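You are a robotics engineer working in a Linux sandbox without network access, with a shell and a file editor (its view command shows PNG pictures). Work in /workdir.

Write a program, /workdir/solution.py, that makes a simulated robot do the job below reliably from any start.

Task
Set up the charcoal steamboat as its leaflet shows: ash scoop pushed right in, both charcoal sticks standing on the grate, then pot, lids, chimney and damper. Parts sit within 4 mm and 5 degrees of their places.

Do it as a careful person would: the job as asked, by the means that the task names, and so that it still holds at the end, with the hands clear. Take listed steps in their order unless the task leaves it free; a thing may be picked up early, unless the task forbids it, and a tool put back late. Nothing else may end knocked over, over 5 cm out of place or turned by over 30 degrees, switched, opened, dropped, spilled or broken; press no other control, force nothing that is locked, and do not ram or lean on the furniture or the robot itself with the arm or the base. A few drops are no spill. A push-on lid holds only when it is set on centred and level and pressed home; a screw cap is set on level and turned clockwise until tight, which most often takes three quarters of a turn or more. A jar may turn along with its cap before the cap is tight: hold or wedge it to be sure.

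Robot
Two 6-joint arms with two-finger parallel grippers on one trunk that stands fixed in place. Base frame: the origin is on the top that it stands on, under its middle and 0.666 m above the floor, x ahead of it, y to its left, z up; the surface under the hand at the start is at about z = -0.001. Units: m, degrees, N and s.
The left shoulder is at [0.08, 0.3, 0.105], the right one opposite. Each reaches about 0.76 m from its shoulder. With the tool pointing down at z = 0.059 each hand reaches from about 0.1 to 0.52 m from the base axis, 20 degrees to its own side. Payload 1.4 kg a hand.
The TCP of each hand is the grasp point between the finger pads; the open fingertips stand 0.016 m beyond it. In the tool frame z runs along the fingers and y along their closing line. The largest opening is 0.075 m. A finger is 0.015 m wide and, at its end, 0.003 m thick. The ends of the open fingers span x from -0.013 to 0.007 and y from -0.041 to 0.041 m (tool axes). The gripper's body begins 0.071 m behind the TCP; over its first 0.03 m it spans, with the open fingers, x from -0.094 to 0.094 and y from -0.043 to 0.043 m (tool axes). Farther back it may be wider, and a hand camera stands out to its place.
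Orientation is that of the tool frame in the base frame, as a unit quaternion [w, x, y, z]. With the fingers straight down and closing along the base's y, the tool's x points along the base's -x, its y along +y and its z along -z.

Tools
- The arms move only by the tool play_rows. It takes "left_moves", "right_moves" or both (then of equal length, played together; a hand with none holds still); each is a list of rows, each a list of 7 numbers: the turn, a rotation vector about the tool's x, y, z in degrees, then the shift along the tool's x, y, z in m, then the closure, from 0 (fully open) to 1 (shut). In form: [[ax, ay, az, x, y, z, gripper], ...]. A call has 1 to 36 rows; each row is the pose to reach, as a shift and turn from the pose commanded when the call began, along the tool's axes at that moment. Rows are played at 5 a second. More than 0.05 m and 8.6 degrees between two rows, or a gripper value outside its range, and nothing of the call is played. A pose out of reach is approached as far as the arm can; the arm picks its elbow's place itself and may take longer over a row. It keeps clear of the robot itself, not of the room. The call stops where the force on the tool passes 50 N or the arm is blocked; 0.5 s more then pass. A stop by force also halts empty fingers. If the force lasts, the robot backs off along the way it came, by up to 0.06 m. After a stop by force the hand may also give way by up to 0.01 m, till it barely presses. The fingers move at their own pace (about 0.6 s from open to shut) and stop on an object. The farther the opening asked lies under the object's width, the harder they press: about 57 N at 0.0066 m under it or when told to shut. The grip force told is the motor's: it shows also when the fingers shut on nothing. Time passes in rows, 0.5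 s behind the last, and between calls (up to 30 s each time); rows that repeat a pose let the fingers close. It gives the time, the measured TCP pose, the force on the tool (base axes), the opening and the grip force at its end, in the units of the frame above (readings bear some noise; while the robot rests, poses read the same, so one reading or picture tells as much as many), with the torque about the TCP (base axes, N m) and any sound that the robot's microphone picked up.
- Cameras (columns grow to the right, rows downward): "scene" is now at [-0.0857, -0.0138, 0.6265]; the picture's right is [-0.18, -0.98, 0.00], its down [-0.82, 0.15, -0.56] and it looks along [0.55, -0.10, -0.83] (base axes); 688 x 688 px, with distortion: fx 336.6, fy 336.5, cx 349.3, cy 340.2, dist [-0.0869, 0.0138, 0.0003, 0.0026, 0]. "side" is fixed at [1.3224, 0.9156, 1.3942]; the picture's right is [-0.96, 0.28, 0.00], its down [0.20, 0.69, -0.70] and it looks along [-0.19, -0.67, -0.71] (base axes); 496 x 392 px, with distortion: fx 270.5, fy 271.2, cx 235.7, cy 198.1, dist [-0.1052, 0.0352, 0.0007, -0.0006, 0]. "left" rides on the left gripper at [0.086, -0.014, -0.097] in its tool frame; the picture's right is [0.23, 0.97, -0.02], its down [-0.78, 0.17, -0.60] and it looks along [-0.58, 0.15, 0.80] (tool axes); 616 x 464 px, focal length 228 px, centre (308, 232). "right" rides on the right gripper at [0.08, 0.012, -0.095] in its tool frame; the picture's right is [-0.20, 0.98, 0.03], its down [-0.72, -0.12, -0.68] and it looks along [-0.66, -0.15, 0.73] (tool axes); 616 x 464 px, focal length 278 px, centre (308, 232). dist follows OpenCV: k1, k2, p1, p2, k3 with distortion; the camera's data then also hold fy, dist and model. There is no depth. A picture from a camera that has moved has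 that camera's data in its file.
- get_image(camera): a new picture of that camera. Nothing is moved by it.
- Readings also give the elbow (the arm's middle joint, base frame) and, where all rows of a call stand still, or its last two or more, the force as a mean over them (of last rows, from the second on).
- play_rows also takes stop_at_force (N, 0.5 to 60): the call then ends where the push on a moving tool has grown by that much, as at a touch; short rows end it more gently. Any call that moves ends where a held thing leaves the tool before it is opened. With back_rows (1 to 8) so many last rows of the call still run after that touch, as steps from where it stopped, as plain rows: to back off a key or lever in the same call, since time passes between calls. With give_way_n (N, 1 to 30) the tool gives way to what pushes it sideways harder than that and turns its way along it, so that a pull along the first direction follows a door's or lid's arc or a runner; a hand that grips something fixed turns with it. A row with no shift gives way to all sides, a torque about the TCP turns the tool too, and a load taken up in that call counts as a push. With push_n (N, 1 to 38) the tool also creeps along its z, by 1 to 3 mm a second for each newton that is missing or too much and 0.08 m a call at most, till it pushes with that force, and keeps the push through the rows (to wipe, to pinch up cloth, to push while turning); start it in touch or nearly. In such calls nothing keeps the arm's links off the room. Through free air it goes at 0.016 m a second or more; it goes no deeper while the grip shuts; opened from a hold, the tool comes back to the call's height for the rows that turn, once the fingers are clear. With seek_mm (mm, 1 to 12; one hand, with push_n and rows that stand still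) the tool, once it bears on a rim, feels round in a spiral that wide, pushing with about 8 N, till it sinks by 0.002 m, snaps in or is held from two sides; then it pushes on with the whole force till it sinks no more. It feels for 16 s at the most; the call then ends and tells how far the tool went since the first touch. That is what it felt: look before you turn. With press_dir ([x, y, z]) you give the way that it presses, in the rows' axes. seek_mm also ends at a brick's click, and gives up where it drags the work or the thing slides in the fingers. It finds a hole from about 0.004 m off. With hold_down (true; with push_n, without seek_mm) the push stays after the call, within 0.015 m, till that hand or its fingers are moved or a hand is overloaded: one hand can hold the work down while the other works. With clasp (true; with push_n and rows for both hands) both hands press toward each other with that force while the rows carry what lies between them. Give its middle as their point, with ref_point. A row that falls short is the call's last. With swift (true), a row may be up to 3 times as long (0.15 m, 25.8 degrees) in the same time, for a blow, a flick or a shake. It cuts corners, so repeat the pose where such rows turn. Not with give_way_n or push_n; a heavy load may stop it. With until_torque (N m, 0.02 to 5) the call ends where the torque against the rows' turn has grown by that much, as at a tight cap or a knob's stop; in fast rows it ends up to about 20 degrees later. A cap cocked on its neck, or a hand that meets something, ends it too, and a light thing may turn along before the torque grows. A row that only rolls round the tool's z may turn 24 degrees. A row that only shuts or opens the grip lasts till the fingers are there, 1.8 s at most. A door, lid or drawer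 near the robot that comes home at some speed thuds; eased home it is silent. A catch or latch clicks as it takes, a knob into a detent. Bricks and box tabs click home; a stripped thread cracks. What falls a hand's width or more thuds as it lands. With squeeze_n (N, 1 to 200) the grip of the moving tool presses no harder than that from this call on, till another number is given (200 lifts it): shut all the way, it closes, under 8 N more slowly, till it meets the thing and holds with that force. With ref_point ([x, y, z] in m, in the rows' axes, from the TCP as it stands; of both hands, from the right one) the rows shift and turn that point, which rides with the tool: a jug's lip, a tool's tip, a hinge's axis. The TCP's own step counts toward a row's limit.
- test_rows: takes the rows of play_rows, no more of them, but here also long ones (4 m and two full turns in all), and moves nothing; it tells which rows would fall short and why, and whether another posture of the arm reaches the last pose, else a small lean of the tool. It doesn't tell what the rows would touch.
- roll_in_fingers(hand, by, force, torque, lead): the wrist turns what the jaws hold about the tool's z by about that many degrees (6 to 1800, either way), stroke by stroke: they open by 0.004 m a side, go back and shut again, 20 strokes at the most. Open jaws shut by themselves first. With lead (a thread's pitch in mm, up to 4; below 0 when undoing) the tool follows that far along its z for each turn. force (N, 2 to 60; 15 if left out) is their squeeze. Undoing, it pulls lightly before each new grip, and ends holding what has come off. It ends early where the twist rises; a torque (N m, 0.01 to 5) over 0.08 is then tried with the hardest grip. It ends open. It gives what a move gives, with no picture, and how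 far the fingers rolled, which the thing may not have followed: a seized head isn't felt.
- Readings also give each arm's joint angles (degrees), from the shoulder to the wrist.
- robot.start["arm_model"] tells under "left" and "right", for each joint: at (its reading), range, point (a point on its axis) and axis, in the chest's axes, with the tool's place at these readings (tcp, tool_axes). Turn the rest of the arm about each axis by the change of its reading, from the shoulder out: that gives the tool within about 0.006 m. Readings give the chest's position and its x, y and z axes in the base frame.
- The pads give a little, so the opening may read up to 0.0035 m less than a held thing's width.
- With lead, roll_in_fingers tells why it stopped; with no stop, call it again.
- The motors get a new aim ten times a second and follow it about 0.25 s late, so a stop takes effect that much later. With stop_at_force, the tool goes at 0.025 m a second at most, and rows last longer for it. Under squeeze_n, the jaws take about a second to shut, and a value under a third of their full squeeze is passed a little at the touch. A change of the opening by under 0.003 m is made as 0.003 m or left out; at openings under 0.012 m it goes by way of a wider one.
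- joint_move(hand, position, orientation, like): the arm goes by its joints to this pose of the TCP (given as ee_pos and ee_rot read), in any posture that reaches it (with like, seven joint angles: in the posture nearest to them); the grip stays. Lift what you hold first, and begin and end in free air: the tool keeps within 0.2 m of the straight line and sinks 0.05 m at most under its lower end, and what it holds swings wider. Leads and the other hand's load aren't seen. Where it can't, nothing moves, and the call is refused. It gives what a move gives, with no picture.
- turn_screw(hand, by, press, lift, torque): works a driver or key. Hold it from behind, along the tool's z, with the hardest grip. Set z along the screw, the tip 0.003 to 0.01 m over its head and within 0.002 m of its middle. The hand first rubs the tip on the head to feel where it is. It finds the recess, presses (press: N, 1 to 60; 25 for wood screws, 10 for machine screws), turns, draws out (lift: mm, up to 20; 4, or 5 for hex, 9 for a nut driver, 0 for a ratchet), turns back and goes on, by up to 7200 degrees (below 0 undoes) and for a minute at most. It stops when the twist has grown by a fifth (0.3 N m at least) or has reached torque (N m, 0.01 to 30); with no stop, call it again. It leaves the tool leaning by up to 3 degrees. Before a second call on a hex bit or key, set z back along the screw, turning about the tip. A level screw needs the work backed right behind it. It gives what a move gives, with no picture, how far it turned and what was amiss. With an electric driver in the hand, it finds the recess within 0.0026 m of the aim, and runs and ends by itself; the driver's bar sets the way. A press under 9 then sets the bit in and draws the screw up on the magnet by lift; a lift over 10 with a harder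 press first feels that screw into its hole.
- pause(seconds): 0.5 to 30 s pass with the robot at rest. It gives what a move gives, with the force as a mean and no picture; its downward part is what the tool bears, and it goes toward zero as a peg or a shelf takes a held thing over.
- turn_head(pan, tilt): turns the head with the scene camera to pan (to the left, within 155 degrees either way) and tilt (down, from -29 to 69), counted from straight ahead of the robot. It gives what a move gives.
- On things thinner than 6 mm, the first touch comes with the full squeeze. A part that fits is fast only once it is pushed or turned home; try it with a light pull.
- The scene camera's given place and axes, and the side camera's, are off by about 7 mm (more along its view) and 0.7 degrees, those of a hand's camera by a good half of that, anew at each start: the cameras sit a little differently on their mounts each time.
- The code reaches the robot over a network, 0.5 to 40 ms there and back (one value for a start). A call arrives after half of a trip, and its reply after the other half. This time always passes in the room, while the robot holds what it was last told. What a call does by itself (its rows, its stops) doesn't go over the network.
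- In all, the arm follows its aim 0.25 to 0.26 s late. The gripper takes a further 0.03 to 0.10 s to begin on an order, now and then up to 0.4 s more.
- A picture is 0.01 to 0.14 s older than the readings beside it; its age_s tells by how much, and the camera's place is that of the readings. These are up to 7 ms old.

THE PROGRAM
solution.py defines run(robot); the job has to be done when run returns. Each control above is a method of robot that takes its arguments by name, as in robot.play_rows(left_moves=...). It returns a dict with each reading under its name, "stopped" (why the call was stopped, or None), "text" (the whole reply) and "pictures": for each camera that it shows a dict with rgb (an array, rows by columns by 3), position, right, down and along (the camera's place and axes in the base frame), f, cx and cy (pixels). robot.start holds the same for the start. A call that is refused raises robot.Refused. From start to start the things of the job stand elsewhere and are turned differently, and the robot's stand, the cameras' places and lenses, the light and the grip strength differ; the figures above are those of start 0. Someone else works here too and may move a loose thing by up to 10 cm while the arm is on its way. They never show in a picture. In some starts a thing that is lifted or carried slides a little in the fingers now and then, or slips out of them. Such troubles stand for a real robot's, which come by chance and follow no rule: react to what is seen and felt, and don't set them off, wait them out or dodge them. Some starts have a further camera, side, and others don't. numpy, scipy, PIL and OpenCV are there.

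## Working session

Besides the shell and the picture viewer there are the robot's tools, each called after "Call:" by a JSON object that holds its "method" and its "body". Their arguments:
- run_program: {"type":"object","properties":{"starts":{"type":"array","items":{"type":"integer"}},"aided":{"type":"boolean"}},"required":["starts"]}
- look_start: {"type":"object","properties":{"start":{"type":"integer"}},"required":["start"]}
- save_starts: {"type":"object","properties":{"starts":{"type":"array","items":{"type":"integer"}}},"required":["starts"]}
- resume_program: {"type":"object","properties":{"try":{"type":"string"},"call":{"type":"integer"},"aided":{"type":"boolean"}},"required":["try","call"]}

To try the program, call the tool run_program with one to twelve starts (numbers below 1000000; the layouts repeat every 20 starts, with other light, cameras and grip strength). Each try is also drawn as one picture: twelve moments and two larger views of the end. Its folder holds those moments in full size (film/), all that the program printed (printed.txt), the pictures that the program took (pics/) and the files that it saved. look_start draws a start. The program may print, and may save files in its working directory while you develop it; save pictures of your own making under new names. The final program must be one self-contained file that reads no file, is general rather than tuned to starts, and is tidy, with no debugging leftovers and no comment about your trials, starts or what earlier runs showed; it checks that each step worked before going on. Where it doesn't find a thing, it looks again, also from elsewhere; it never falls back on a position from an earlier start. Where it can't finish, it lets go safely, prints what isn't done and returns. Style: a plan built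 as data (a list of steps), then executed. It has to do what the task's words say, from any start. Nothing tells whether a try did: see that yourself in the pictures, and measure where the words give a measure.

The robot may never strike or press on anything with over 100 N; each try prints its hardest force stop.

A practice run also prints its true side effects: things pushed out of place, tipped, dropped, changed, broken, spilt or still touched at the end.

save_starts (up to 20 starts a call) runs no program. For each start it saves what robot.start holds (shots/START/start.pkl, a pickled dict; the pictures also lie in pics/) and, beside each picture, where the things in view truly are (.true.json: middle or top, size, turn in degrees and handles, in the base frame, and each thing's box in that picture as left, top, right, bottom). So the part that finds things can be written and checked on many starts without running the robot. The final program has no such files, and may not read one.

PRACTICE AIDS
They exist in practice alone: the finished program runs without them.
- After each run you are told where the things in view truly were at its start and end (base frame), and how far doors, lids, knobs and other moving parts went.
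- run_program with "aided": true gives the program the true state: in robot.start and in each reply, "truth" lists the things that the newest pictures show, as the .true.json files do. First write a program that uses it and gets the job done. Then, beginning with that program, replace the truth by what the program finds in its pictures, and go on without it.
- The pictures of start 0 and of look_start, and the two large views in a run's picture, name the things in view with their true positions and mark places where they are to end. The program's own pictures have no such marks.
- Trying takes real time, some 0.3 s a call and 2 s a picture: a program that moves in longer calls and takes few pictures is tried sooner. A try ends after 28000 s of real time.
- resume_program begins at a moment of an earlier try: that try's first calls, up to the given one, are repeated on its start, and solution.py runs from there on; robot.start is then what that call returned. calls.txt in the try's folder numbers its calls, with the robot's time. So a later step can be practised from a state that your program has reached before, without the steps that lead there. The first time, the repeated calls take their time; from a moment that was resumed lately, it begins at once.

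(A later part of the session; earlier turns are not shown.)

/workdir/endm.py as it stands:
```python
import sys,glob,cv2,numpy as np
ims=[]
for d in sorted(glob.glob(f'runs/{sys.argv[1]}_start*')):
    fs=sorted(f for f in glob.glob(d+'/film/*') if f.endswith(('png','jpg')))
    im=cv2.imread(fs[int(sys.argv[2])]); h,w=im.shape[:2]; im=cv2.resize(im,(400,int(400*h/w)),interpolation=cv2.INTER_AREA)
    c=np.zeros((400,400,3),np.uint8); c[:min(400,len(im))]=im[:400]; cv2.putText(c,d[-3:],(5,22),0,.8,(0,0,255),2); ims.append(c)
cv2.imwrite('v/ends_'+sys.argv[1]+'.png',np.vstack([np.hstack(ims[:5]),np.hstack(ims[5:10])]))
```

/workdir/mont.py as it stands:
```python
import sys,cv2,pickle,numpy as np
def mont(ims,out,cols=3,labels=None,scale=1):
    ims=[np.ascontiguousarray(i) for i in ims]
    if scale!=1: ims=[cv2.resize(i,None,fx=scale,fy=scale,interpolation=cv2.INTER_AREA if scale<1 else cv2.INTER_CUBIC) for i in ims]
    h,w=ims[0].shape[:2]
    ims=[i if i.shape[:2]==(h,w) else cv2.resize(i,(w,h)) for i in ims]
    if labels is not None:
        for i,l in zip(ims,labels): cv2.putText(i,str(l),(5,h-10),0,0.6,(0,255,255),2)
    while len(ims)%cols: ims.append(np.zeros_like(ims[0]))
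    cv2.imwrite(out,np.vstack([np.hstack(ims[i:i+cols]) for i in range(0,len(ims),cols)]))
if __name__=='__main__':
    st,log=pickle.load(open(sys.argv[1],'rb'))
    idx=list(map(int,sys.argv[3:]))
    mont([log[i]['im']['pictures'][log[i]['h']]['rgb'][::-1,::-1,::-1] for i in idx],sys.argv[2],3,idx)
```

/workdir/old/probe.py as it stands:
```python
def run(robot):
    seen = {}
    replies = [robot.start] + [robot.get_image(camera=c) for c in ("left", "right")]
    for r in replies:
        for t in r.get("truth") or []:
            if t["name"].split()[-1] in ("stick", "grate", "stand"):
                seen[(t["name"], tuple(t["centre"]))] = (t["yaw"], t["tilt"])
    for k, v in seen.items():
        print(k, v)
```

View /workdir/v/ends_030.png

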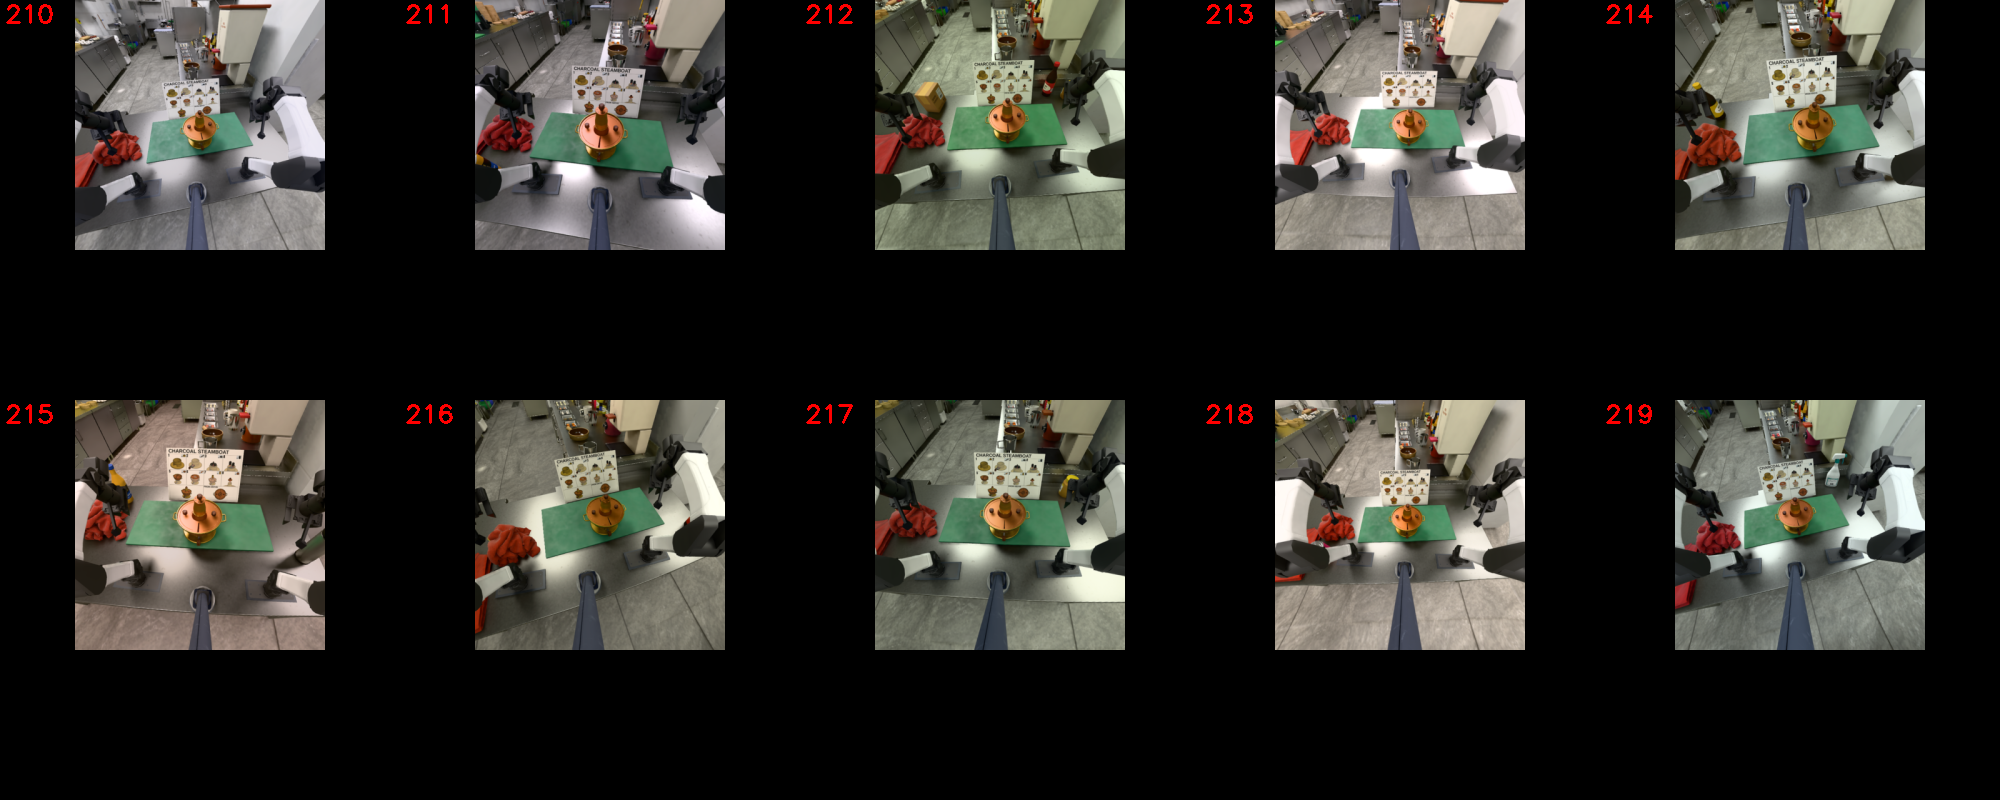

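Call:
{"method": "run_program", "body": {"starts": [200,201,202,203,204,205,206,207,208,209]}}

```text
start 200: the program ran to its end; ended at 604 s after 383 calls; force stops 0; side effects: none; picture: runs/031_start200/film.png
truly, at the start (base frame, m): ash scoop middle [0.269, -0.216, 0.022], turned 79.0 degrees; fire grate middle [0.273, 0.08, 0.03], turned -53.0 degrees; charcoal stick middle [0.209, 0.199, 0.029], turned -32.0 degrees; charcoal stick middle [0.223, 0.254, 0.029], turned 128.0 degrees; steamboat pot middle [0.429, 0.127, 0.058], turned 64.0 degrees; half lid middle [0.423, -0.338, 0.021], turned 150.0 degrees; half lid middle [0.264, -0.363, 0.021], turned -88.0 degrees; chimney middle [0.484, -0.158, 0.042], turned 32.0 degrees; damper middle [0.471, -0.089, 0.025], turned 153.0 degrees; staff t-shirt middle [0.323, 0.432, 0.04], its own corners (two of the hem, then the upper outer ends) [[0.231, 0.425, 0.003], [0.333, 0.45, 0.001], [0.242, 0.309, 0.01], [0.257, 0.491, 0.0]], the middle of its top edge [0.428, 0.397, 0.004], 12% lying open; food tin middle [0.561, 0.398, 0.055], turned -12.0 degrees; steamboat board middle [0.358, -0.08, 0.005], turned -91.0 degrees; steamboat stand middle [0.307, -0.079, 0.042], turned -91.0 degrees; steamboat leaflet middle [0.627, -0.106, 0.113], turned -92.0 degrees; vacuum flask middle [0.064, -0.526, 0.126], turned 125.0 degrees
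truly, at the end (base frame, m): ash scoop middle [0.269, -0.078, 0.032], turned -91.0 degrees; fire grate middle [0.306, -0.079, 0.069], turned -92.0 degrees; charcoal stick middle [0.305, -0.1, 0.072], turned -152.0 degrees; charcoal stick middle [0.306, -0.059, 0.072], turned 28.0 degrees; steamboat pot middle [0.307, -0.078, 0.115], turned 88.0 degrees; half lid middle [0.309, -0.03, 0.132], turned 178.0 degrees; half lid middle [0.306, -0.125, 0.132], turned -2.0 degrees; chimney middle [0.308, -0.077, 0.177], turned -2.0 degrees; damper middle [0.308, -0.078, 0.217], turned 86.0 degrees; staff t-shirt middle [0.323, 0.432, 0.04], its own corners (two of the hem, then the upper outer ends) [[0.231, 0.425, 0.003], [0.333, 0.45, 0.001], [0.242, 0.309, 0.01], [0.257, 0.491, 0.0]], the middle of its top edge [0.428, 0.397, 0.004], 12% lying open; vacuum flask middle [0.064, -0.526, 0.126], turned 125.0 degrees; food tin middle [0.561, 0.398, 0.055], turned -12.0 degrees; steamboat stand middle [0.307, -0.079, 0.042], turned -91.0 degrees; steamboat board middle [0.358, -0.08, 0.005], turned -91.0 degrees; folded staff t-shirt middle [0.204, 0.695, 0.026], turned -93.0 degrees; folded staff t-shirt middle [0.198, 0.69, 0.008], turned -95.0 degrees
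Trying again, as the second stick isn't where it was.
Trying again, as the pot has left the fingers.
The steamboat is set up.

start 201: the program ran to its end; ended at 565 s after 367 calls; force stops 0; side effects: none; picture: runs/031_start201/film.png
truly, at the start (base frame, m): ash scoop middle [0.291, -0.119, 0.021], turned 103.0 degrees; fire grate middle [0.232, 0.189, 0.03], turned 110.0 degrees; charcoal stick middle [0.23, 0.264, 0.029], turned -22.0 degrees; charcoal stick middle [0.218, 0.316, 0.029], turned 147.0 degrees; steamboat pot middle [0.408, 0.241, 0.063], turned -37.0 degrees; half lid middle [0.493, -0.329, 0.02], turned 25.0 degrees; half lid middle [0.325, -0.26, 0.02], turned 94.0 degrees; chimney middle [0.486, -0.205, 0.044], turned -95.0 degrees; damper middle [0.46, 0.022, 0.025], turned -178.0 degrees; staff t-shirt middle [0.275, 0.554, 0.04], its own corners (two of the hem, then the upper outer ends) [[0.179, 0.54, -0.002], [0.284, 0.574, -0.004], [0.202, 0.417, 0.007], [0.2, 0.611, -0.005]], the middle of its top edge [0.39, 0.529, -0.001], 12% lying open; steamboat stand middle [0.308, 0.01, 0.044], turned -86.0 degrees; steamboat board middle [0.363, 0.014, 0.001], turned -86.0 degrees; steamboat leaflet middle [0.645, 0.024, 0.127], turned -87.0 degrees
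truly, at the end (base frame, m): ash scoop middle [0.268, 0.009, 0.032], turned -86.0 degrees; fire grate middle [0.307, 0.01, 0.076], turned 94.0 degrees; charcoal stick middle [0.306, 0.03, 0.08], turned -148.0 degrees; charcoal stick middle [0.309, -0.013, 0.08], turned -27.0 degrees; steamboat pot middle [0.309, 0.011, 0.13], turned -86.0 degrees; half lid middle [0.304, 0.061, 0.149], turned -176.0 degrees; half lid middle [0.311, -0.04, 0.149], turned 3.0 degrees; chimney middle [0.309, 0.01, 0.202], turned -121.0 degrees; damper middle [0.31, 0.01, 0.249], turned -176.0 degrees; staff t-shirt middle [0.275, 0.554, 0.04], its own corners (two of the hem, then the upper outer ends) [[0.179, 0.54, -0.002], [0.284, 0.574, -0.004], [0.202, 0.417, 0.007], [0.2, 0.611, -0.005]], the middle of its top edge [0.39, 0.529, -0.001], 12% lying open; steamboat stand middle [0.308, 0.01, 0.044], turned -86.0 degrees; steamboat board middle [0.363, 0.014, 0.001], turned -86.0 degrees
The steamboat is set up.

start 202: the program ran to its end; ended at 477 s after 332 calls; force stops 0; side effects: none; picture: runs/031_start202/film.png
truly, at the start (base frame, m): ash scoop middle [0.239, -0.136, 0.023], turned -132.0 degrees; fire grate middle [0.27, 0.118, 0.032], turned -5.0 degrees; charcoal stick middle [0.25, 0.219, 0.03], turned 161.0 degrees; charcoal stick middle [0.278, 0.278, 0.03], turned 99.0 degrees; steamboat pot middle [0.414, 0.183, 0.062], turned 57.0 degrees; half lid middle [0.382, -0.252, 0.022], turned 97.0 degrees; half lid middle [0.268, -0.3, 0.022], turned 79.0 degrees; chimney middle [0.424, -0.109, 0.044], turned 127.0 degrees; damper middle [0.442, -0.016, 0.026], turned 76.0 degrees; oyster sauce bottle middle [0.561, 0.386, 0.124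], turned -150.0 degrees; staff t-shirt middle [0.344, 0.465, 0.038], its own corners (two of the hem, then the upper outer ends) [[0.256, 0.467, 0.002], [0.355, 0.481, 0.0], [0.256, 0.355, 0.01], [0.286, 0.527, -0.001]], the middle of its top edge [0.442, 0.423, 0.003], 12% lying open; steamboat board middle [0.333, -0.03, 0.004], turned -97.0 degrees; steamboat leaflet middle [0.584, -0.059, 0.125], turned -97.0 degrees; steamboat stand middle [0.284, -0.024, 0.045], turned -97.0 degrees
truly, at the end (base frame, m): ash scoop middle [0.245, -0.018, 0.034], turned -97.0 degrees; fire grate middle [0.284, -0.024, 0.074], turned 84.0 degrees; charcoal stick middle [0.282, -0.044, 0.077], turned 23.0 degrees; charcoal stick middle [0.286, -0.003, 0.077], turned 24.0 degrees; steamboat pot middle [0.284, -0.024, 0.124], turned 83.0 degrees; half lid middle [0.278, -0.073, 0.142], turned -7.0 degrees; half lid middle [0.289, 0.024, 0.142], turned 172.0 degrees; chimney middle [0.284, -0.024, 0.191], turned 61.0 degrees; damper middle [0.284, -0.024, 0.235], turned 99.0 degrees; staff t-shirt middle [0.344, 0.465, 0.038], its own corners (two of the hem, then the upper outer ends) [[0.256, 0.467, 0.002], [0.355, 0.481, 0.0], [0.256, 0.355, 0.01], [0.286, 0.527, -0.001]], the middle of its top edge [0.442, 0.423, 0.003], 12% lying open; oyster sauce bottle middle [0.561, 0.386, 0.124], turned -150.0 degrees; steamboat stand middle [0.284, -0.024, 0.045], turned -97.0 degrees; steamboat board middle [0.333, -0.03, 0.004], turned -97.0 degrees; folded staff t-shirt middle [0.218, 0.72, 0.026], turned -95.0 degrees; folded staff t-shirt middle [0.212, 0.715, 0.008], turned -98.0 degrees
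The steamboat is set up.

start 203: the program ran to its end; ended at 556 s after 344 calls; force stops 0; side effects: none; picture: runs/031_start203/film.png
truly, at the start (base frame, m): ash scoop middle [0.244, 0.002, 0.02], turned 88.0 degrees; fire grate middle [0.236, 0.297, 0.03], turned 41.0 degrees; charcoal stick middle [0.192, 0.357, 0.028], turned 27.0 degrees; charcoal stick middle [0.202, 0.409, 0.028], turned -78.0 degrees; steamboat pot middle [0.402, 0.319, 0.061], turned -113.0 degrees; half lid middle [0.391, -0.109, 0.02], turned 102.0 degrees; half lid middle [0.283, -0.126, 0.02], turned 87.0 degrees; chimney middle [0.442, 0.03, 0.043], turned 127.0 degrees; damper middle [0.428, 0.109, 0.024], turned -103.0 degrees; steamboat board middle [0.334, 0.123, 0.001], turned -92.0 degrees; steamboat stand middle [0.281, 0.125, 0.043], turned -92.0 degrees; steamboat leaflet middle [0.608, 0.119, 0.118], turned -92.0 degrees; staff t-shirt middle [0.3, 0.64, 0.038], its own corners (two of the hem, then the upper outer ends) [[0.208, 0.635, -0.001], [0.31, 0.658, -0.003], [0.219, 0.517, 0.007], [0.234, 0.7, -0.004]], the middle of its top edge [0.406, 0.606, 0.0], 12% lying open
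truly, at the end (base frame, m): ash scoop middle [0.245, 0.126, 0.032], turned -92.0 degrees; fire grate middle [0.281, 0.124, 0.074], turned -92.0 degrees; charcoal stick middle [0.281, 0.105, 0.077], turned -152.0 degrees; charcoal stick middle [0.281, 0.144, 0.077], turned 87.0 degrees; steamboat pot middle [0.282, 0.124, 0.126], turned -92.0 degrees; half lid middle [0.283, 0.172, 0.145], turned 178.0 degrees; half lid middle [0.279, 0.076, 0.145], turned -2.0 degrees; chimney middle [0.283, 0.124, 0.196], turned 35.0 degrees; damper middle [0.282, 0.125, 0.241], turned -164.0 degrees; steamboat stand middle [0.282, 0.125, 0.043], turned -92.0 degrees; steamboat board middle [0.334, 0.123, 0.001], turned -92.0 degrees; peanuts jar middle [0.047, 0.554, 0.058], turned 41.0 degrees; staff t-shirt middle [0.3, 0.64, 0.038], its own corners (two of the hem, then the upper outer ends) [[0.208, 0.635, -0.001], [0.31, 0.658, -0.003], [0.219, 0.517, 0.007], [0.234, 0.7, -0.004]], the middle of its top edge [0.406, 0.606, 0.0], 12% lying open; steamboat leaflet middle [0.608, 0.119, 0.118], turned -92.0 degrees
The steamboat is set up.

start 204: the program ran to its end; ended at 566 s after 360 calls; force stops 0; side effects: none; picture: runs/031_start204/film.png
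truly, at the start (base frame, m): ash scoop middle [0.26, -0.166, 0.015], turned -90.0 degrees; fire grate middle [0.245, 0.082, 0.024], turned -12.0 degrees; charcoal stick middle [0.134, 0.231, 0.003], turned 85.0 degrees; charcoal stick middle [0.23, 0.206, 0.022], turned 100.0 degrees; steamboat pot middle [0.373, 0.162, 0.053], turned 126.0 degrees; half lid middle [0.391, -0.294, 0.015], turned 88.0 degrees; half lid middle [0.28, -0.292, 0.015], turned -89.0 degrees; chimney middle [0.458, -0.131, 0.036], turned 167.0 degrees; damper middle [0.418, -0.069, 0.019], turned 62.0 degrees; staff t-shirt middle [0.275, 0.439, 0.031], its own corners (two of the hem, then the upper outer ends) [[0.188, 0.429, -0.004], [0.285, 0.456, -0.007], [0.202, 0.318, 0.003], [0.21, 0.493, -0.007]], the middle of its top edge [0.379, 0.409, -0.004], 12% lying open; light soy bottle middle [0.592, -0.425, 0.112], turned 108.0 degrees; steamboat board middle [0.328, -0.054, -0.003], turned -89.0 degrees; steamboat stand middle [0.279, -0.055, 0.037], turned -89.0 degrees; steamboat leaflet middle [0.586, -0.068, 0.106], turned -89.0 degrees
truly, at the end (base frame, m): ash scoop middle [0.242, -0.055, 0.026], turned -90.0 degrees; fire grate middle [0.279, -0.055, 0.065], turned 91.0 degrees; charcoal stick middle [0.278, -0.037, 0.069], turned -31.0 degrees; charcoal stick middle [0.281, -0.075, 0.069], turned -29.0 degrees; steamboat pot middle [0.28, -0.055, 0.115], turned 91.0 degrees; half lid middle [0.279, -0.01, 0.133], turned -180.0 degrees; half lid middle [0.28, -0.1, 0.133], turned 1.0 degrees; chimney middle [0.279, -0.055, 0.181], turned 138.0 degrees; damper middle [0.28, -0.054, 0.224], turned -27.0 degrees; staff t-shirt middle [0.275, 0.439, 0.031], its own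 corners (two of the hem, then the upper outer ends) [[0.188, 0.429, -0.004], [0.285, 0.456, -0.007], [0.202, 0.318, 0.003], [0.21, 0.493, -0.007]], the middle of its top edge [0.379, 0.409, -0.004], 12% lying open; light soy bottle middle [0.592, -0.425, 0.112], turned 108.0 degrees; steamboat stand middle [0.279, -0.055, 0.037], turned -89.0 degrees; steamboat board middle [0.328, -0.054, -0.003], turned -89.0 degrees; folded staff t-shirt middle [0.118, 0.676, 0.019], turned -88.0 degrees; folded staff t-shirt middle [0.113, 0.67, 0.001], turned -91.0 degrees; steamboat leaflet middle [0.586, -0.068, 0.106], turned -89.0 degrees
Trying again, as the first stick isn't where it was.
The steamboat is set up.

start 205: the program ran to its end; ended at 645 s after 398 calls; force stops 0; side effects: none; picture: runs/031_start205/film.png
truly, at the start (base frame, m): ash scoop middle [0.335, -0.103, 0.022], turned 87.0 degrees; fire grate middle [0.289, 0.21, 0.033], turned 22.0 degrees; charcoal stick middle [0.264, 0.353, 0.031], turned 60.0 degrees; charcoal stick middle [0.152, 0.387, 0.018], turned -5.0 degrees; steamboat pot middle [0.447, 0.284, 0.069], turned 91.0 degrees; half lid middle [0.48, -0.227, 0.021], turned -78.0 degrees; half lid middle [0.353, -0.259, 0.021], turned 140.0 degrees; chimney middle [0.519, -0.04, 0.048], turned -5.0 degrees; damper middle [0.485, 0.05, 0.026], turned 61.0 degrees; steamboat stand middle [0.338, 0.029, 0.049], turned -87.0 degrees; steamboat board middle [0.393, 0.032, 0.0], turned -87.0 degrees; staff t-shirt middle [0.306, 0.602, 0.042], its own corners (two of the hem, then the upper outer ends) [[0.205, 0.588, -0.003], [0.316, 0.623, -0.005], [0.228, 0.459, 0.006], [0.228, 0.663, -0.006]], the middle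 of its top edge [0.427, 0.574, -0.002], 12% lying open; steamboat leaflet middle [0.686, 0.048, 0.148], turned -87.0 degrees
truly, at the end (base frame, m): ash scoop middle [0.297, 0.026, 0.035], turned -87.0 degrees; fire grate middle [0.338, 0.029, 0.085], turned -87.0 degrees; charcoal stick middle [0.339, 0.008, 0.089], turned -28.0 degrees; charcoal stick middle [0.336, 0.05, 0.089], turned 153.0 degrees; steamboat pot middle [0.339, 0.028, 0.145], turned 93.0 degrees; half lid middle [0.341, -0.022, 0.168], turned 3.0 degrees; half lid middle [0.336, 0.081, 0.168], turned -177.0 degrees; chimney middle [0.339, 0.028, 0.228], turned -32.0 degrees; damper middle [0.339, 0.028, 0.281], turned 93.0 degrees; staff t-shirt middle [0.306, 0.602, 0.042], its own corners (two of the hem, then the upper outer ends) [[0.205, 0.588, -0.003], [0.316, 0.623, -0.005], [0.228, 0.459, 0.006], [0.228, 0.663, -0.006]], the middle of its top edge [0.427, 0.574, -0.002], 12% lying open; steamboat stand middle [0.338, 0.029, 0.049], turned -87.0 degrees; steamboat board middle [0.393, 0.032, 0.0], turned -87.0 degrees
The steamboat is set up.

start 206: the program ran to its end; ended at 590 s after 375 calls; force stops 0; side effects: none; picture: runs/031_start206/film.png
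truly, at the start (base frame, m): ash scoop middle [0.256, -0.171, 0.023], turned 95.0 degrees; fire grate middle [0.215, 0.11, 0.032], turned -115.0 degrees; charcoal stick middle [0.116, 0.193, 0.011], turned 94.0 degrees; charcoal stick middle [0.173, 0.236, 0.03], turned -175.0 degrees; steamboat pot middle [0.375, 0.171, 0.062], turned -97.0 degrees; half lid middle [0.424, -0.269, 0.022], turned 101.0 degrees; half lid middle [0.303, -0.285, 0.022], turned -83.0 degrees; chimney middle [0.419, -0.132, 0.044], turned 173.0 degrees; damper middle [0.43, -0.033, 0.026], turned -132.0 degrees; staff t-shirt middle [0.233, 0.448, 0.039], its own corners (two of the hem, then the upper outer ends) [[0.146, 0.432, 0.003], [0.24, 0.466, 0.0], [0.169, 0.321, 0.01], [0.163, 0.498, 0.0]], the middle of its top edge [0.338, 0.427, 0.003], 12% lying open; light soy bottle middle [0.546, -0.498, 0.12], turned 101.0 degrees; steamboat board middle [0.323, -0.042, 0.004], turned -85.0 degrees; steamboat stand middle [0.276, -0.047, 0.045], turned -85.0 degrees; steamboat leaflet middle [0.577, -0.02, 0.116], turned -85.0 degrees
truly, at the end (base frame, m): ash scoop middle [0.237, -0.051, 0.034], turned -85.0 degrees; fire grate middle [0.275, -0.047, 0.075], turned -85.0 degrees; charcoal stick middle [0.274, -0.026, 0.078], turned -26.0 degrees; steamboat pot middle [0.277, -0.048, 0.126], turned -84.0 degrees; half lid middle [0.273, 0.002, 0.144], turned -175.0 degrees; half lid middle [0.281, -0.095, 0.144], turned 5.0 degrees; chimney middle [0.278, -0.048, 0.194], turned 117.0 degrees; damper middle [0.277, -0.049, 0.239], turned -98.0 degrees; staff t-shirt middle [0.233, 0.448, 0.039], its own corners (two of the hem, then the upper outer ends) [[0.146, 0.432, 0.003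], [0.24, 0.466, 0.0], [0.169, 0.321, 0.01], [0.163, 0.498, 0.0]], the middle of its top edge [0.338, 0.427, 0.003], 12% lying open; light soy bottle middle [0.546, -0.498, 0.12], turned 101.0 degrees; steamboat stand middle [0.276, -0.047, 0.045], turned -85.0 degrees; steamboat board middle [0.323, -0.042, 0.004], turned -85.0 degrees; folded staff t-shirt middle [0.057, 0.674, 0.026], turned -84.0 degrees; folded staff t-shirt middle [0.052, 0.668, 0.008], turned -86.0 degrees
The steamboat is set up.

start 207: the program ran to its end; ended at 601 s after 381 calls; force stops 0; side effects: none; picture: runs/031_start207/film.png
truly, at the start (base frame, m): ash scoop middle [0.206, 0.031, 0.018], turned 50.0 degrees; fire grate middle [0.366, 0.242, 0.026], turned -131.0 degrees; charcoal stick middle [0.334, 0.352, 0.015], turned 115.0 degrees; charcoal stick middle [0.43, 0.389, 0.025], turned 161.0 degrees; steamboat pot middle [0.526, 0.208, 0.053], turned -144.0 degrees; half lid middle [0.234, -0.199, 0.017], turned -33.0 degrees; half lid middle [0.11, -0.115, 0.017], turned 62.0 degrees; chimney middle [0.363, -0.1, 0.038], turned 96.0 degrees; damper middle [0.446, 0.064, 0.021], turned 133.0 degrees; oyster sauce bottle middle [0.238, -0.45, 0.102], turned -172.0 degrees; steamboat stand middle [0.299, 0.102, 0.038], turned -128.0 degrees; steamboat board middle [0.337, 0.072, 0.001], turned -128.0 degrees; staff t-shirt middle [0.61, 0.497, 0.035], its own corners (two of the hem, then the upper outer ends) [[0.534, 0.545, 0.0], [0.629, 0.505, -0.002], [0.474, 0.447, 0.007], [0.593, 0.582, -0.003]], the middle of its top edge [0.673, 0.408, 0.001], 12% lying open; steamboat leaflet middle [0.539, -0.087, 0.108], turned -128.0 degrees
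truly, at the end (base frame, m): ash scoop middle [0.269, 0.125, 0.028], turned -128.0 degrees; fire grate middle [0.298, 0.102, 0.065], turned -128.0 degrees; charcoal stick middle [0.311, 0.118, 0.068], turned -70.0 degrees; charcoal stick middle [0.286, 0.087, 0.068], turned -68.0 degrees; steamboat pot middle [0.299, 0.103, 0.11], turned -128.0 degrees; half lid middle [0.327, 0.139, 0.127], turned 142.0 degrees; half lid middle [0.27, 0.066, 0.127], turned -38.0 degrees; chimney middle [0.3, 0.103, 0.172], turned 149.0 degrees; damper middle [0.3, 0.102, 0.211], turned 157.0 degrees; oyster sauce bottle middle [0.238, -0.45, 0.102], turned -172.0 degrees; steamboat stand middle [0.299, 0.102, 0.038], turned -128.0 degrees; steamboat board middle [0.337, 0.072, 0.001], turned -128.0 degrees; steamboat leaflet middle [0.539, -0.087, 0.108], turned -128.0 degrees; staff t-shirt middle [0.61, 0.497, 0.035], its own corners (two of the hem, then the upper outer ends) [[0.534, 0.545, 0.0], [0.629, 0.505, -0.002], [0.474, 0.447, 0.007], [0.593, 0.582, -0.003]], the middle of its top edge [0.673, 0.408, 0.001], 12% lying open
Trying again, as the second stick has left the fingers.
The steamboat is set up.

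start 208: the program ran to its end; ended at 777 s after 495 calls; force stops 0; side effects: none; picture: runs/031_start208/film.png
truly, at the start (base frame, m): ash scoop middle [0.326, -0.102, 0.023], turned 81.0 degrees; fire grate middle [0.286, 0.246, 0.033], turned -123.0 degrees; charcoal stick middle [0.245, 0.313, 0.031], turned 119.0 degrees; charcoal stick middle [0.252, 0.376, 0.031], turned -86.0 degrees; steamboat pot middle [0.434, 0.326, 0.066], turned -72.0 degrees; half lid middle [0.547, -0.25, 0.023], turned -66.0 degrees; half lid middle [0.378, -0.281, 0.023], turned -94.0 degrees; chimney middle [0.468, -0.109, 0.047], turned -122.0 degrees; damper middle [0.549, 0.046, 0.027], turned -137.0 degrees; steamboat stand middle [0.344, 0.065, 0.047], turned -85.0 degrees; steamboat board middle [0.398, 0.07, 0.003], turned -85.0 degrees; steamboat leaflet middle [0.687, 0.095, 0.142], turned -85.0 degrees; staff t-shirt middle [0.295, 0.628, 0.044], its own corners (two of the hem, then the upper outer ends) [[0.197, 0.61, 0.003], [0.305, 0.65, -0.001], [0.222, 0.484, 0.009], [0.216, 0.685, -0.001]], the middle of its top edge [0.416, 0.604, 0.003], 12% lying open; oyster sauce bottle middle [0.516, 0.637, 0.129], turned 139.0 degrees
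truly, at the end (base frame, m): ash scoop middle [0.304, 0.061, 0.035], turned -85.0 degrees; fire grate middle [0.343, 0.066, 0.079], turned 95.0 degrees; charcoal stick middle [0.341, 0.087, 0.083], turned 96.0 degrees; charcoal stick middle [0.346, 0.044, 0.083], turned 93.0 degrees; steamboat pot middle [0.344, 0.065, 0.134], turned -85.0 degrees; half lid middle [0.348, 0.015, 0.154], turned 4.0 degrees; half lid middle [0.34, 0.115, 0.154], turned -175.0 degrees; chimney middle [0.345, 0.065, 0.209], turned -145.0 degrees; damper middle [0.346, 0.066, 0.257], turned -109.0 degrees; staff t-shirt middle [0.295, 0.628, 0.044], its own corners (two of the hem, then the upper outer ends) [[0.197, 0.61, 0.003], [0.305, 0.65, -0.001], [0.222, 0.484, 0.009], [0.216, 0.685, -0.001]], the middle of its top edge [0.416, 0.604, 0.003], 12% lying open; steamboat stand middle [0.344, 0.065, 0.047], turned -85.0 degrees; steamboat board middle [0.398, 0.07, 0.003], turned -85.0 degrees; oyster sauce bottle middle [0.516, 0.637, 0.129], turned 139.0 degrees
The steamboat is set up.

start 209: the program ran to its end; ended at 566 s after 353 calls; force stops 0; side effects: none; picture: runs/031_start209/film.png
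truly, at the start (base frame, m): ash scoop middle [0.293, -0.25, 0.025], turned 103.0 degrees; fire grate middle [0.251, 0.067, 0.035], turned 174.0 degrees; charcoal stick middle [0.185, 0.195, 0.033], turned -8.0 degrees; charcoal stick middle [0.127, 0.245, 0.013], turned -101.0 degrees; steamboat pot middle [0.425, 0.124, 0.069], turned -106.0 degrees; half lid middle [0.51, -0.396, 0.025], turned 112.0 degrees; half lid middle [0.348, -0.363, 0.025], turned -95.0 degrees; chimney middle [0.488, -0.163, 0.049], turned 115.0 degrees; damper middle [0.524, -0.06, 0.029], turned 1.0 degrees; staff t-shirt middle [0.266, 0.445, 0.044], its own corners (two of the hem, then the upper outer ends) [[0.17, 0.425, 0.004], [0.276, 0.465, 0.001], [0.198, 0.302, 0.011], [0.188, 0.499, 0.001]], the middle of its top edge [0.385, 0.423, 0.004], 12% lying open; steamboat stand middle [0.325, -0.106, 0.05], turned -84.0 degrees; steamboat board middle [0.378, -0.1, 0.005], turned -84.0 degrees; steamboat leaflet middle [0.661, -0.07, 0.132], turned -84.0 degrees; light soy bottle middle [0.694, -0.486, 0.135], turned -138.0 degrees; food tin middle [0.413, -0.656, 0.059], turned 42.0 degrees; oyster sauce bottle middle [0.171, -0.633, 0.134], turned -153.0 degrees
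truly, at the end (base frame, m): ash scoop middle [0.283, -0.11, 0.037], turned -84.0 degrees; fire grate middle [0.325, -0.106, 0.083], turned 96.0 degrees; charcoal stick middle [0.328, -0.128, 0.087], turned -85.0 degrees; charcoal stick middle [0.323, -0.085, 0.087], turned 154.0 degrees; steamboat pot middle [0.325, -0.105, 0.14], turned -84.0 degrees; half lid middle [0.319, -0.052, 0.16], turned -175.0 degrees; half lid middle [0.331, -0.158, 0.16], turned 6.0 degrees; chimney middle [0.325, -0.106, 0.216], turned 36.0 degrees; damper middle [0.325, -0.105, 0.265], turned 68.0 degrees; staff t-shirt middle [0.266, 0.445, 0.044], its own corners (two of the hem, then the upper outer ends) [[0.17, 0.425, 0.004], [0.276, 0.465, 0.001], [0.198, 0.302, 0.011], [0.188, 0.499, 0.001]], the middle of its top edge [0.385, 0.423, 0.004], 12% lying open; oyster sauce bottle middle [0.171, -0.633, 0.134], turned -153.0 degrees; steamboat stand middle [0.325, -0.106, 0.05], turned -84.0 degrees; steamboat board middle [0.378, -0.1, 0.005], turned -84.0 degrees; food tin middle [0.413, -0.656, 0.059], turned 42.0 degrees; folded staff t-shirt middle [0.065, 0.693, 0.029], turned -83.0 degrees; folded staff t-shirt middle [0.06, 0.686, 0.009], turned -85.0 degrees
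The steamboat is set up.
```

```bash
cd /workdir && python endm.py 031 -1 && for d in runs/031_start206 runs/030_start210 runs/030_start213; do tail -2 $d/calls.txt | cut -c1-200; done; for d in runs/03[01]_start*; do echo $d $(grep -ci "stopp" $d/calls.txt) $(grep -ciE "thud|click" $d/calls.txt); done; sed -n 60,66p runs/031_start208/calls.txt | cut -c1-250; cat pv.py
```

```text
374 586.4 s play_rows
375 590.4 s play_rows
445 626.9 s play_rows
446 630.3 s play_rows
325 459.2 s play_rows
326 463.4 s play_rows
runs/030_start210 0 0
runs/030_start211 0 0
runs/030_start212 0 0
runs/030_start213 0 0
runs/030_start214 0 0
runs/030_start215 0 0
runs/030_start216 0 0
runs/030_start217 0 0
runs/030_start218 0 0
runs/030_start219 0 0
runs/031_start200 0 0
runs/031_start201 0 0
runs/031_start202 0 0
runs/031_start203 0 0
runs/031_start204 0 0
runs/031_start205 0 0
runs/031_start206 0 0
runs/031_start207 0 0
runs/031_start208 0 0
runs/031_start209 0 0
60 98.7 s play_rows
61 98.7 s get_image
62 109.2 s play_rows
63 110.5 s play_rows
64 110.5 s get_image
65 110.5 s get_image
66 112.4 s play_rows
import cv2,glob,numpy as np,json,sys
from mont import mont
d,a,b,step=sys.argv[1],*map(int,sys.argv[2:5]); P=np.array(eval(sys.argv[5])); W=float(sys.argv[6]); hand=sys.argv[7] if len(sys.argv)>7 else ''
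fs=[f for f in sorted(glob.glob(f'runs/{d}/pics/*{hand}.png')) if a<=int(f.split('/')[-1][:3])<=b]
ims=[];L=[];N=300
for f in fs[::step]:
    j=json.load(open(f[:-3]+'json')); p=P-j['position']; x,y,z=[np.dot(p,j[k]) for k in('right','down','along')]
    u,v=j['cx']+j['f']*x/z,j['cy']+j['f']*y/z; s=N/(W*j['f']/z) if W else N/616
    if not W: u,v=308,232
    elif z<0 or not(0<u<616 and 0<v<464): continue
    im=cv2.warpAffine(cv2.imread(f),np.array([[s,0,N/2-s*u],[0,s,N/2-s*v]]),(N,N),flags=cv2.INTER_CUBIC)
    ims.append(np.uint8((im[::-1,::-1]/255)**.75*255)); L.append(f.split('/')[-1][:5])
print(len(ims)); mont(ims[:20],'v/a.png',5,L)
```

View /workdir/v/ends_031.png

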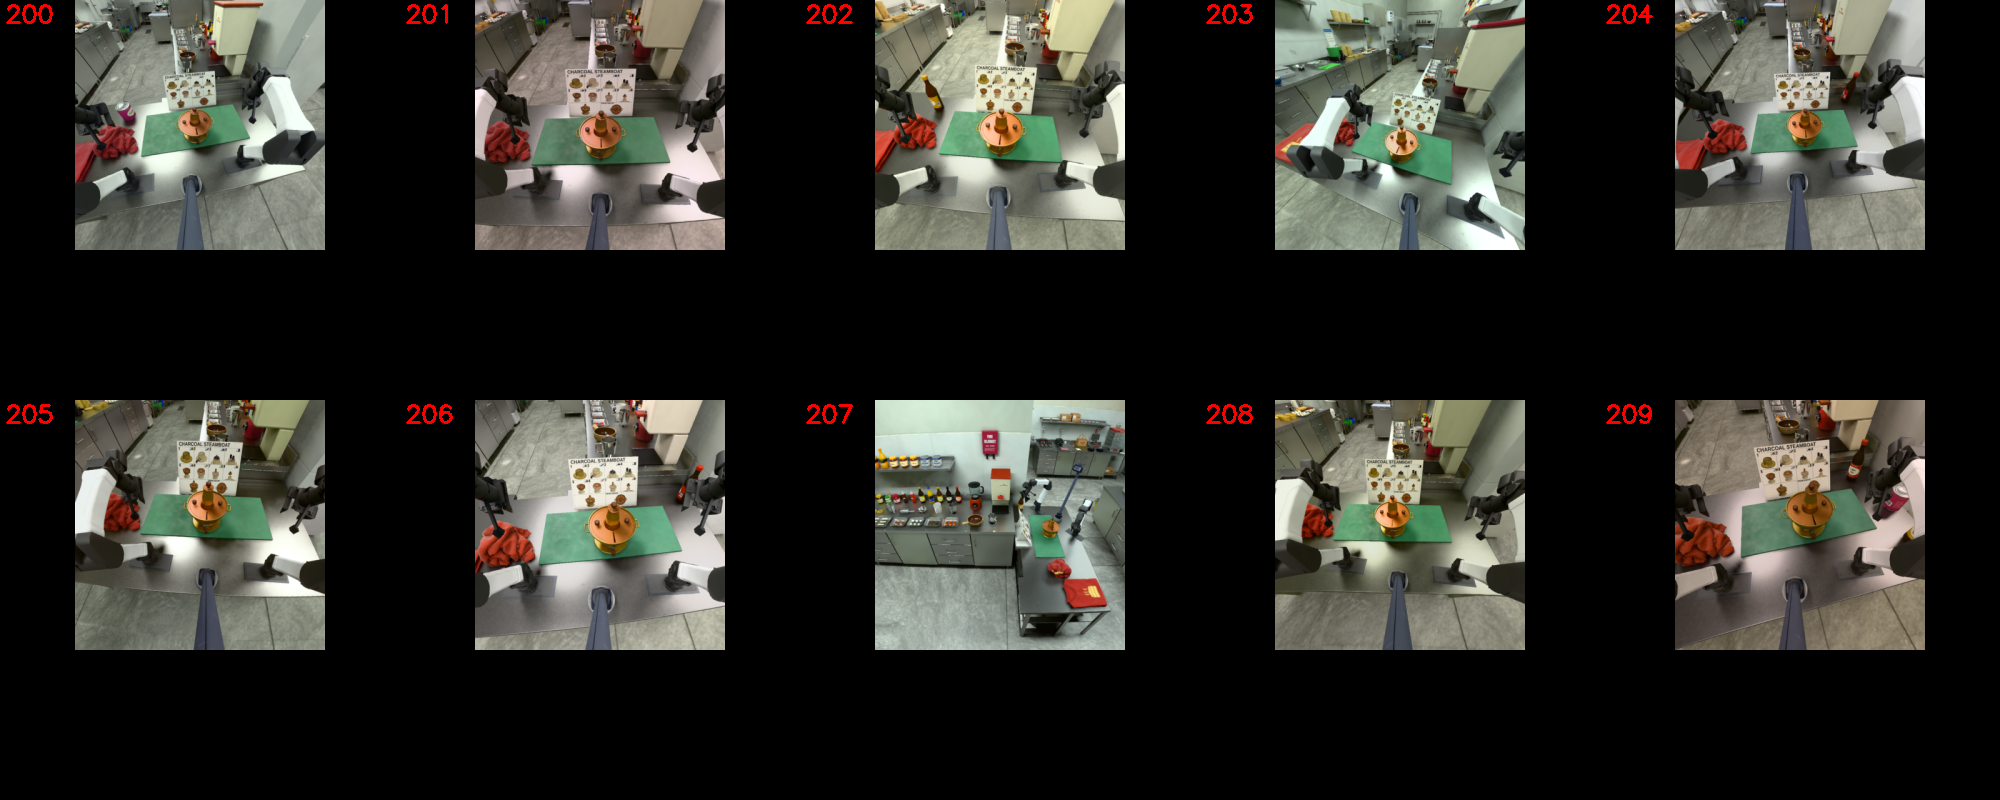

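View /workdir/runs/031_start208/film.png

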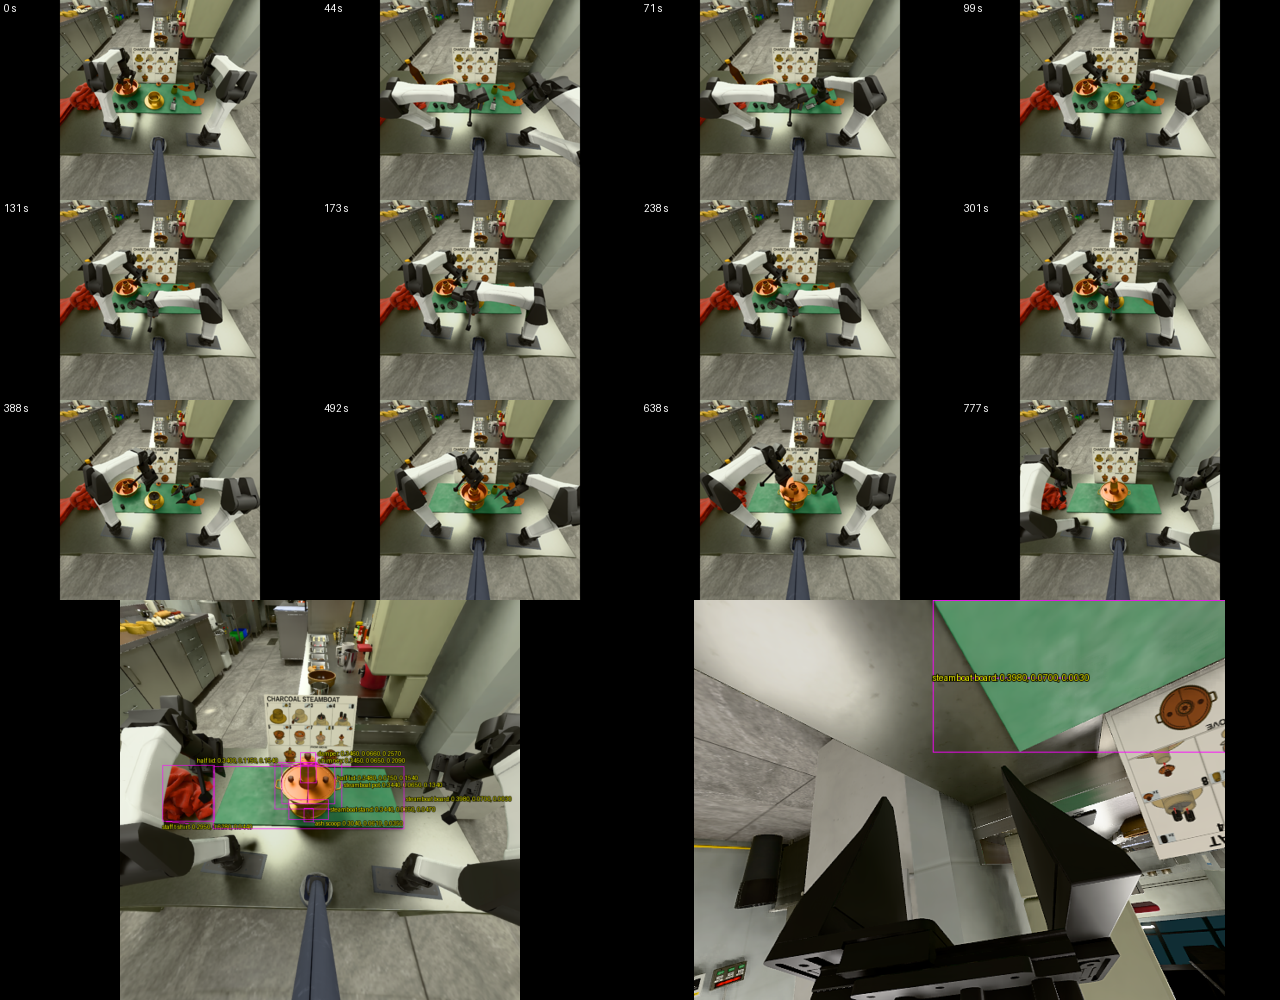

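```bash
cd /workdir && awk '$2>115 && $2<310 && $4=="play_rows"{printf "%s:%s ",$1,$2}' runs/031_start208/calls.txt; echo; ls runs/031_start208/pics | grep png | sed -n 20,150p | tr '\n' ' ' | cut -c1-700; python pv.py 031_start208 42 135 2 "(0.285,0.06,0.035)" 0.16 left
```

```text
67:116.3 70:118.3 73:120.3 76:122.2 79:124.0 82:125.7 85:127.5 88:129.4 91:131.3 92:132.9 93:136.7 96:138.7 97:142.7 100:144.4 103:151.4 106:153.8 109:155.9 112:158.2 115:164.1 118:166.2 119:167.7 120:171.6 123:173.5 124:177.4 127:179.2 130:186.6 133:189.1 136:191.5 139:197.5 142:199.6 143:201.1 144:205.0 147:206.9 148:210.9 151:212.6 154:220.8 155:223.3 158:225.7 161:227.8 164:230.1 167:238.2 168:239.3 171:247.5 172:253.0 175:262.1 176:268.4 179:271.0 182:274.6 185:278.5 188:282.3 191:285.6 194:294.8 195:298.5 198:301.4 199:303.1 200:307.2 
027_right.png 032_right.png 037_right.png 040_right.png 043_left.png 044_right.png 046_left.png 047_right.png 049_left.png 050_right.png 054_left.png 055_right.png 060_right.png 064_right.png 067_right.png 069_right.png 073_right.png 077_left.png 078_right.png 082_left.png 083_right.png 085_left.png 086_right.png 088_left.png 089_right.png 091_left.png 092_right.png 095_left.png 096_right.png 098_left.png 099_right.png 101_left.png 102_right.png 104_left.png 105_right.png 110_left.png 111_right.png 115_left.png 116_right.png 118_left.png 119_right.png 122_left.png 123_right.png 125_left.png 126_right.png 128_left.png 129_right.png 131_left.png 132_right.png 135_left.png 136_right.png 140_lef
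11
```

View /workdir/v/a.png

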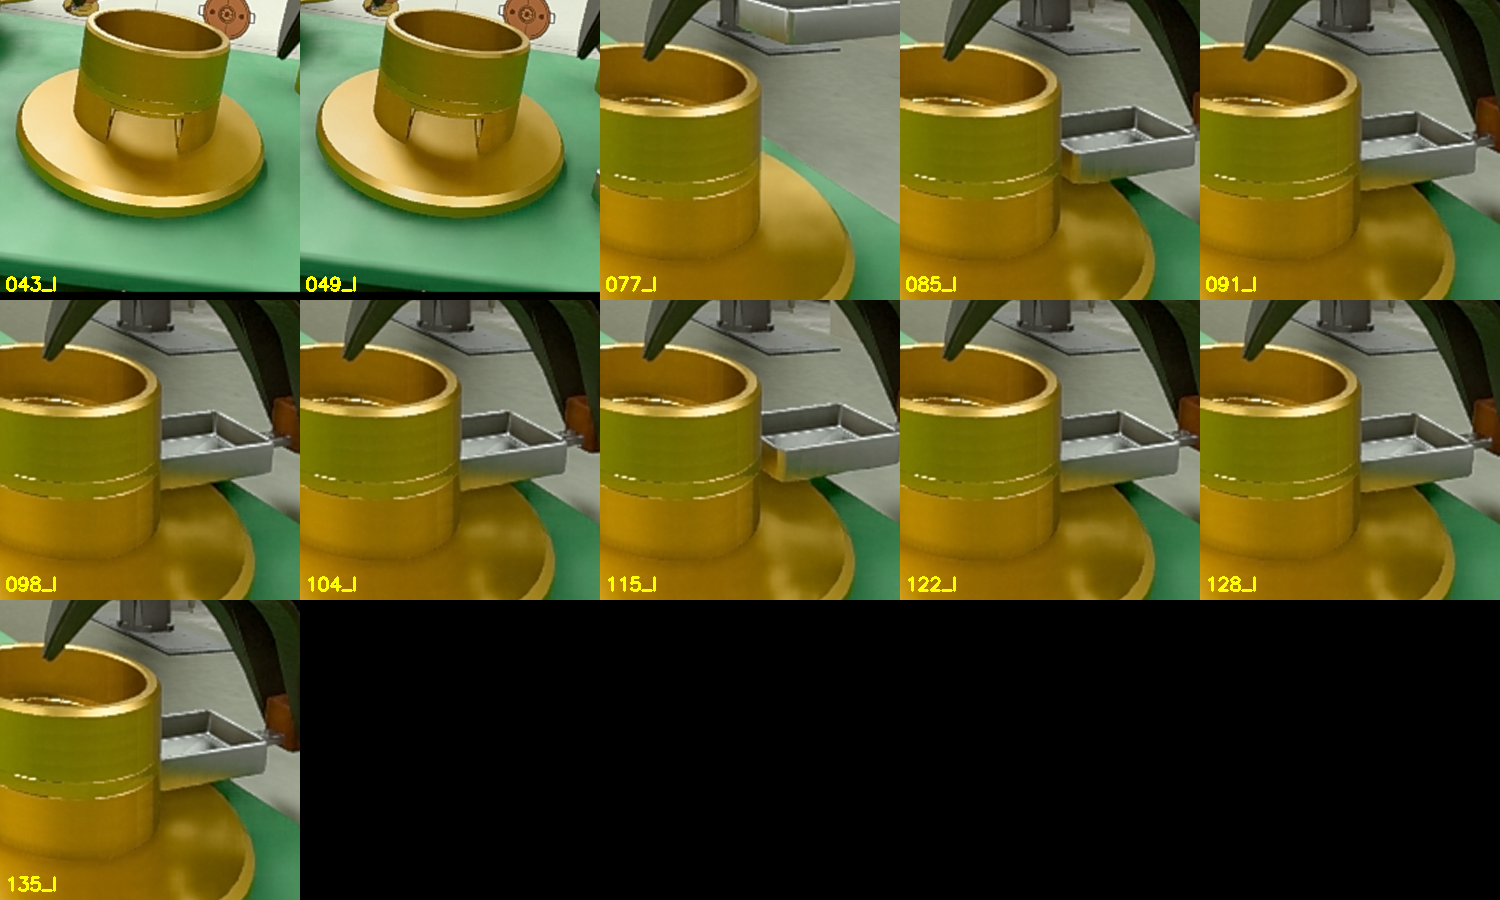

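```bash
cd /workdir && md5sum solution.py old/final_030.py && cp old/probe.py solution.py
```

```text
a062708d115620c75066dd1da4359cf8  solution.py
a062708d115620c75066dd1da4359cf8  old/final_030.py
```

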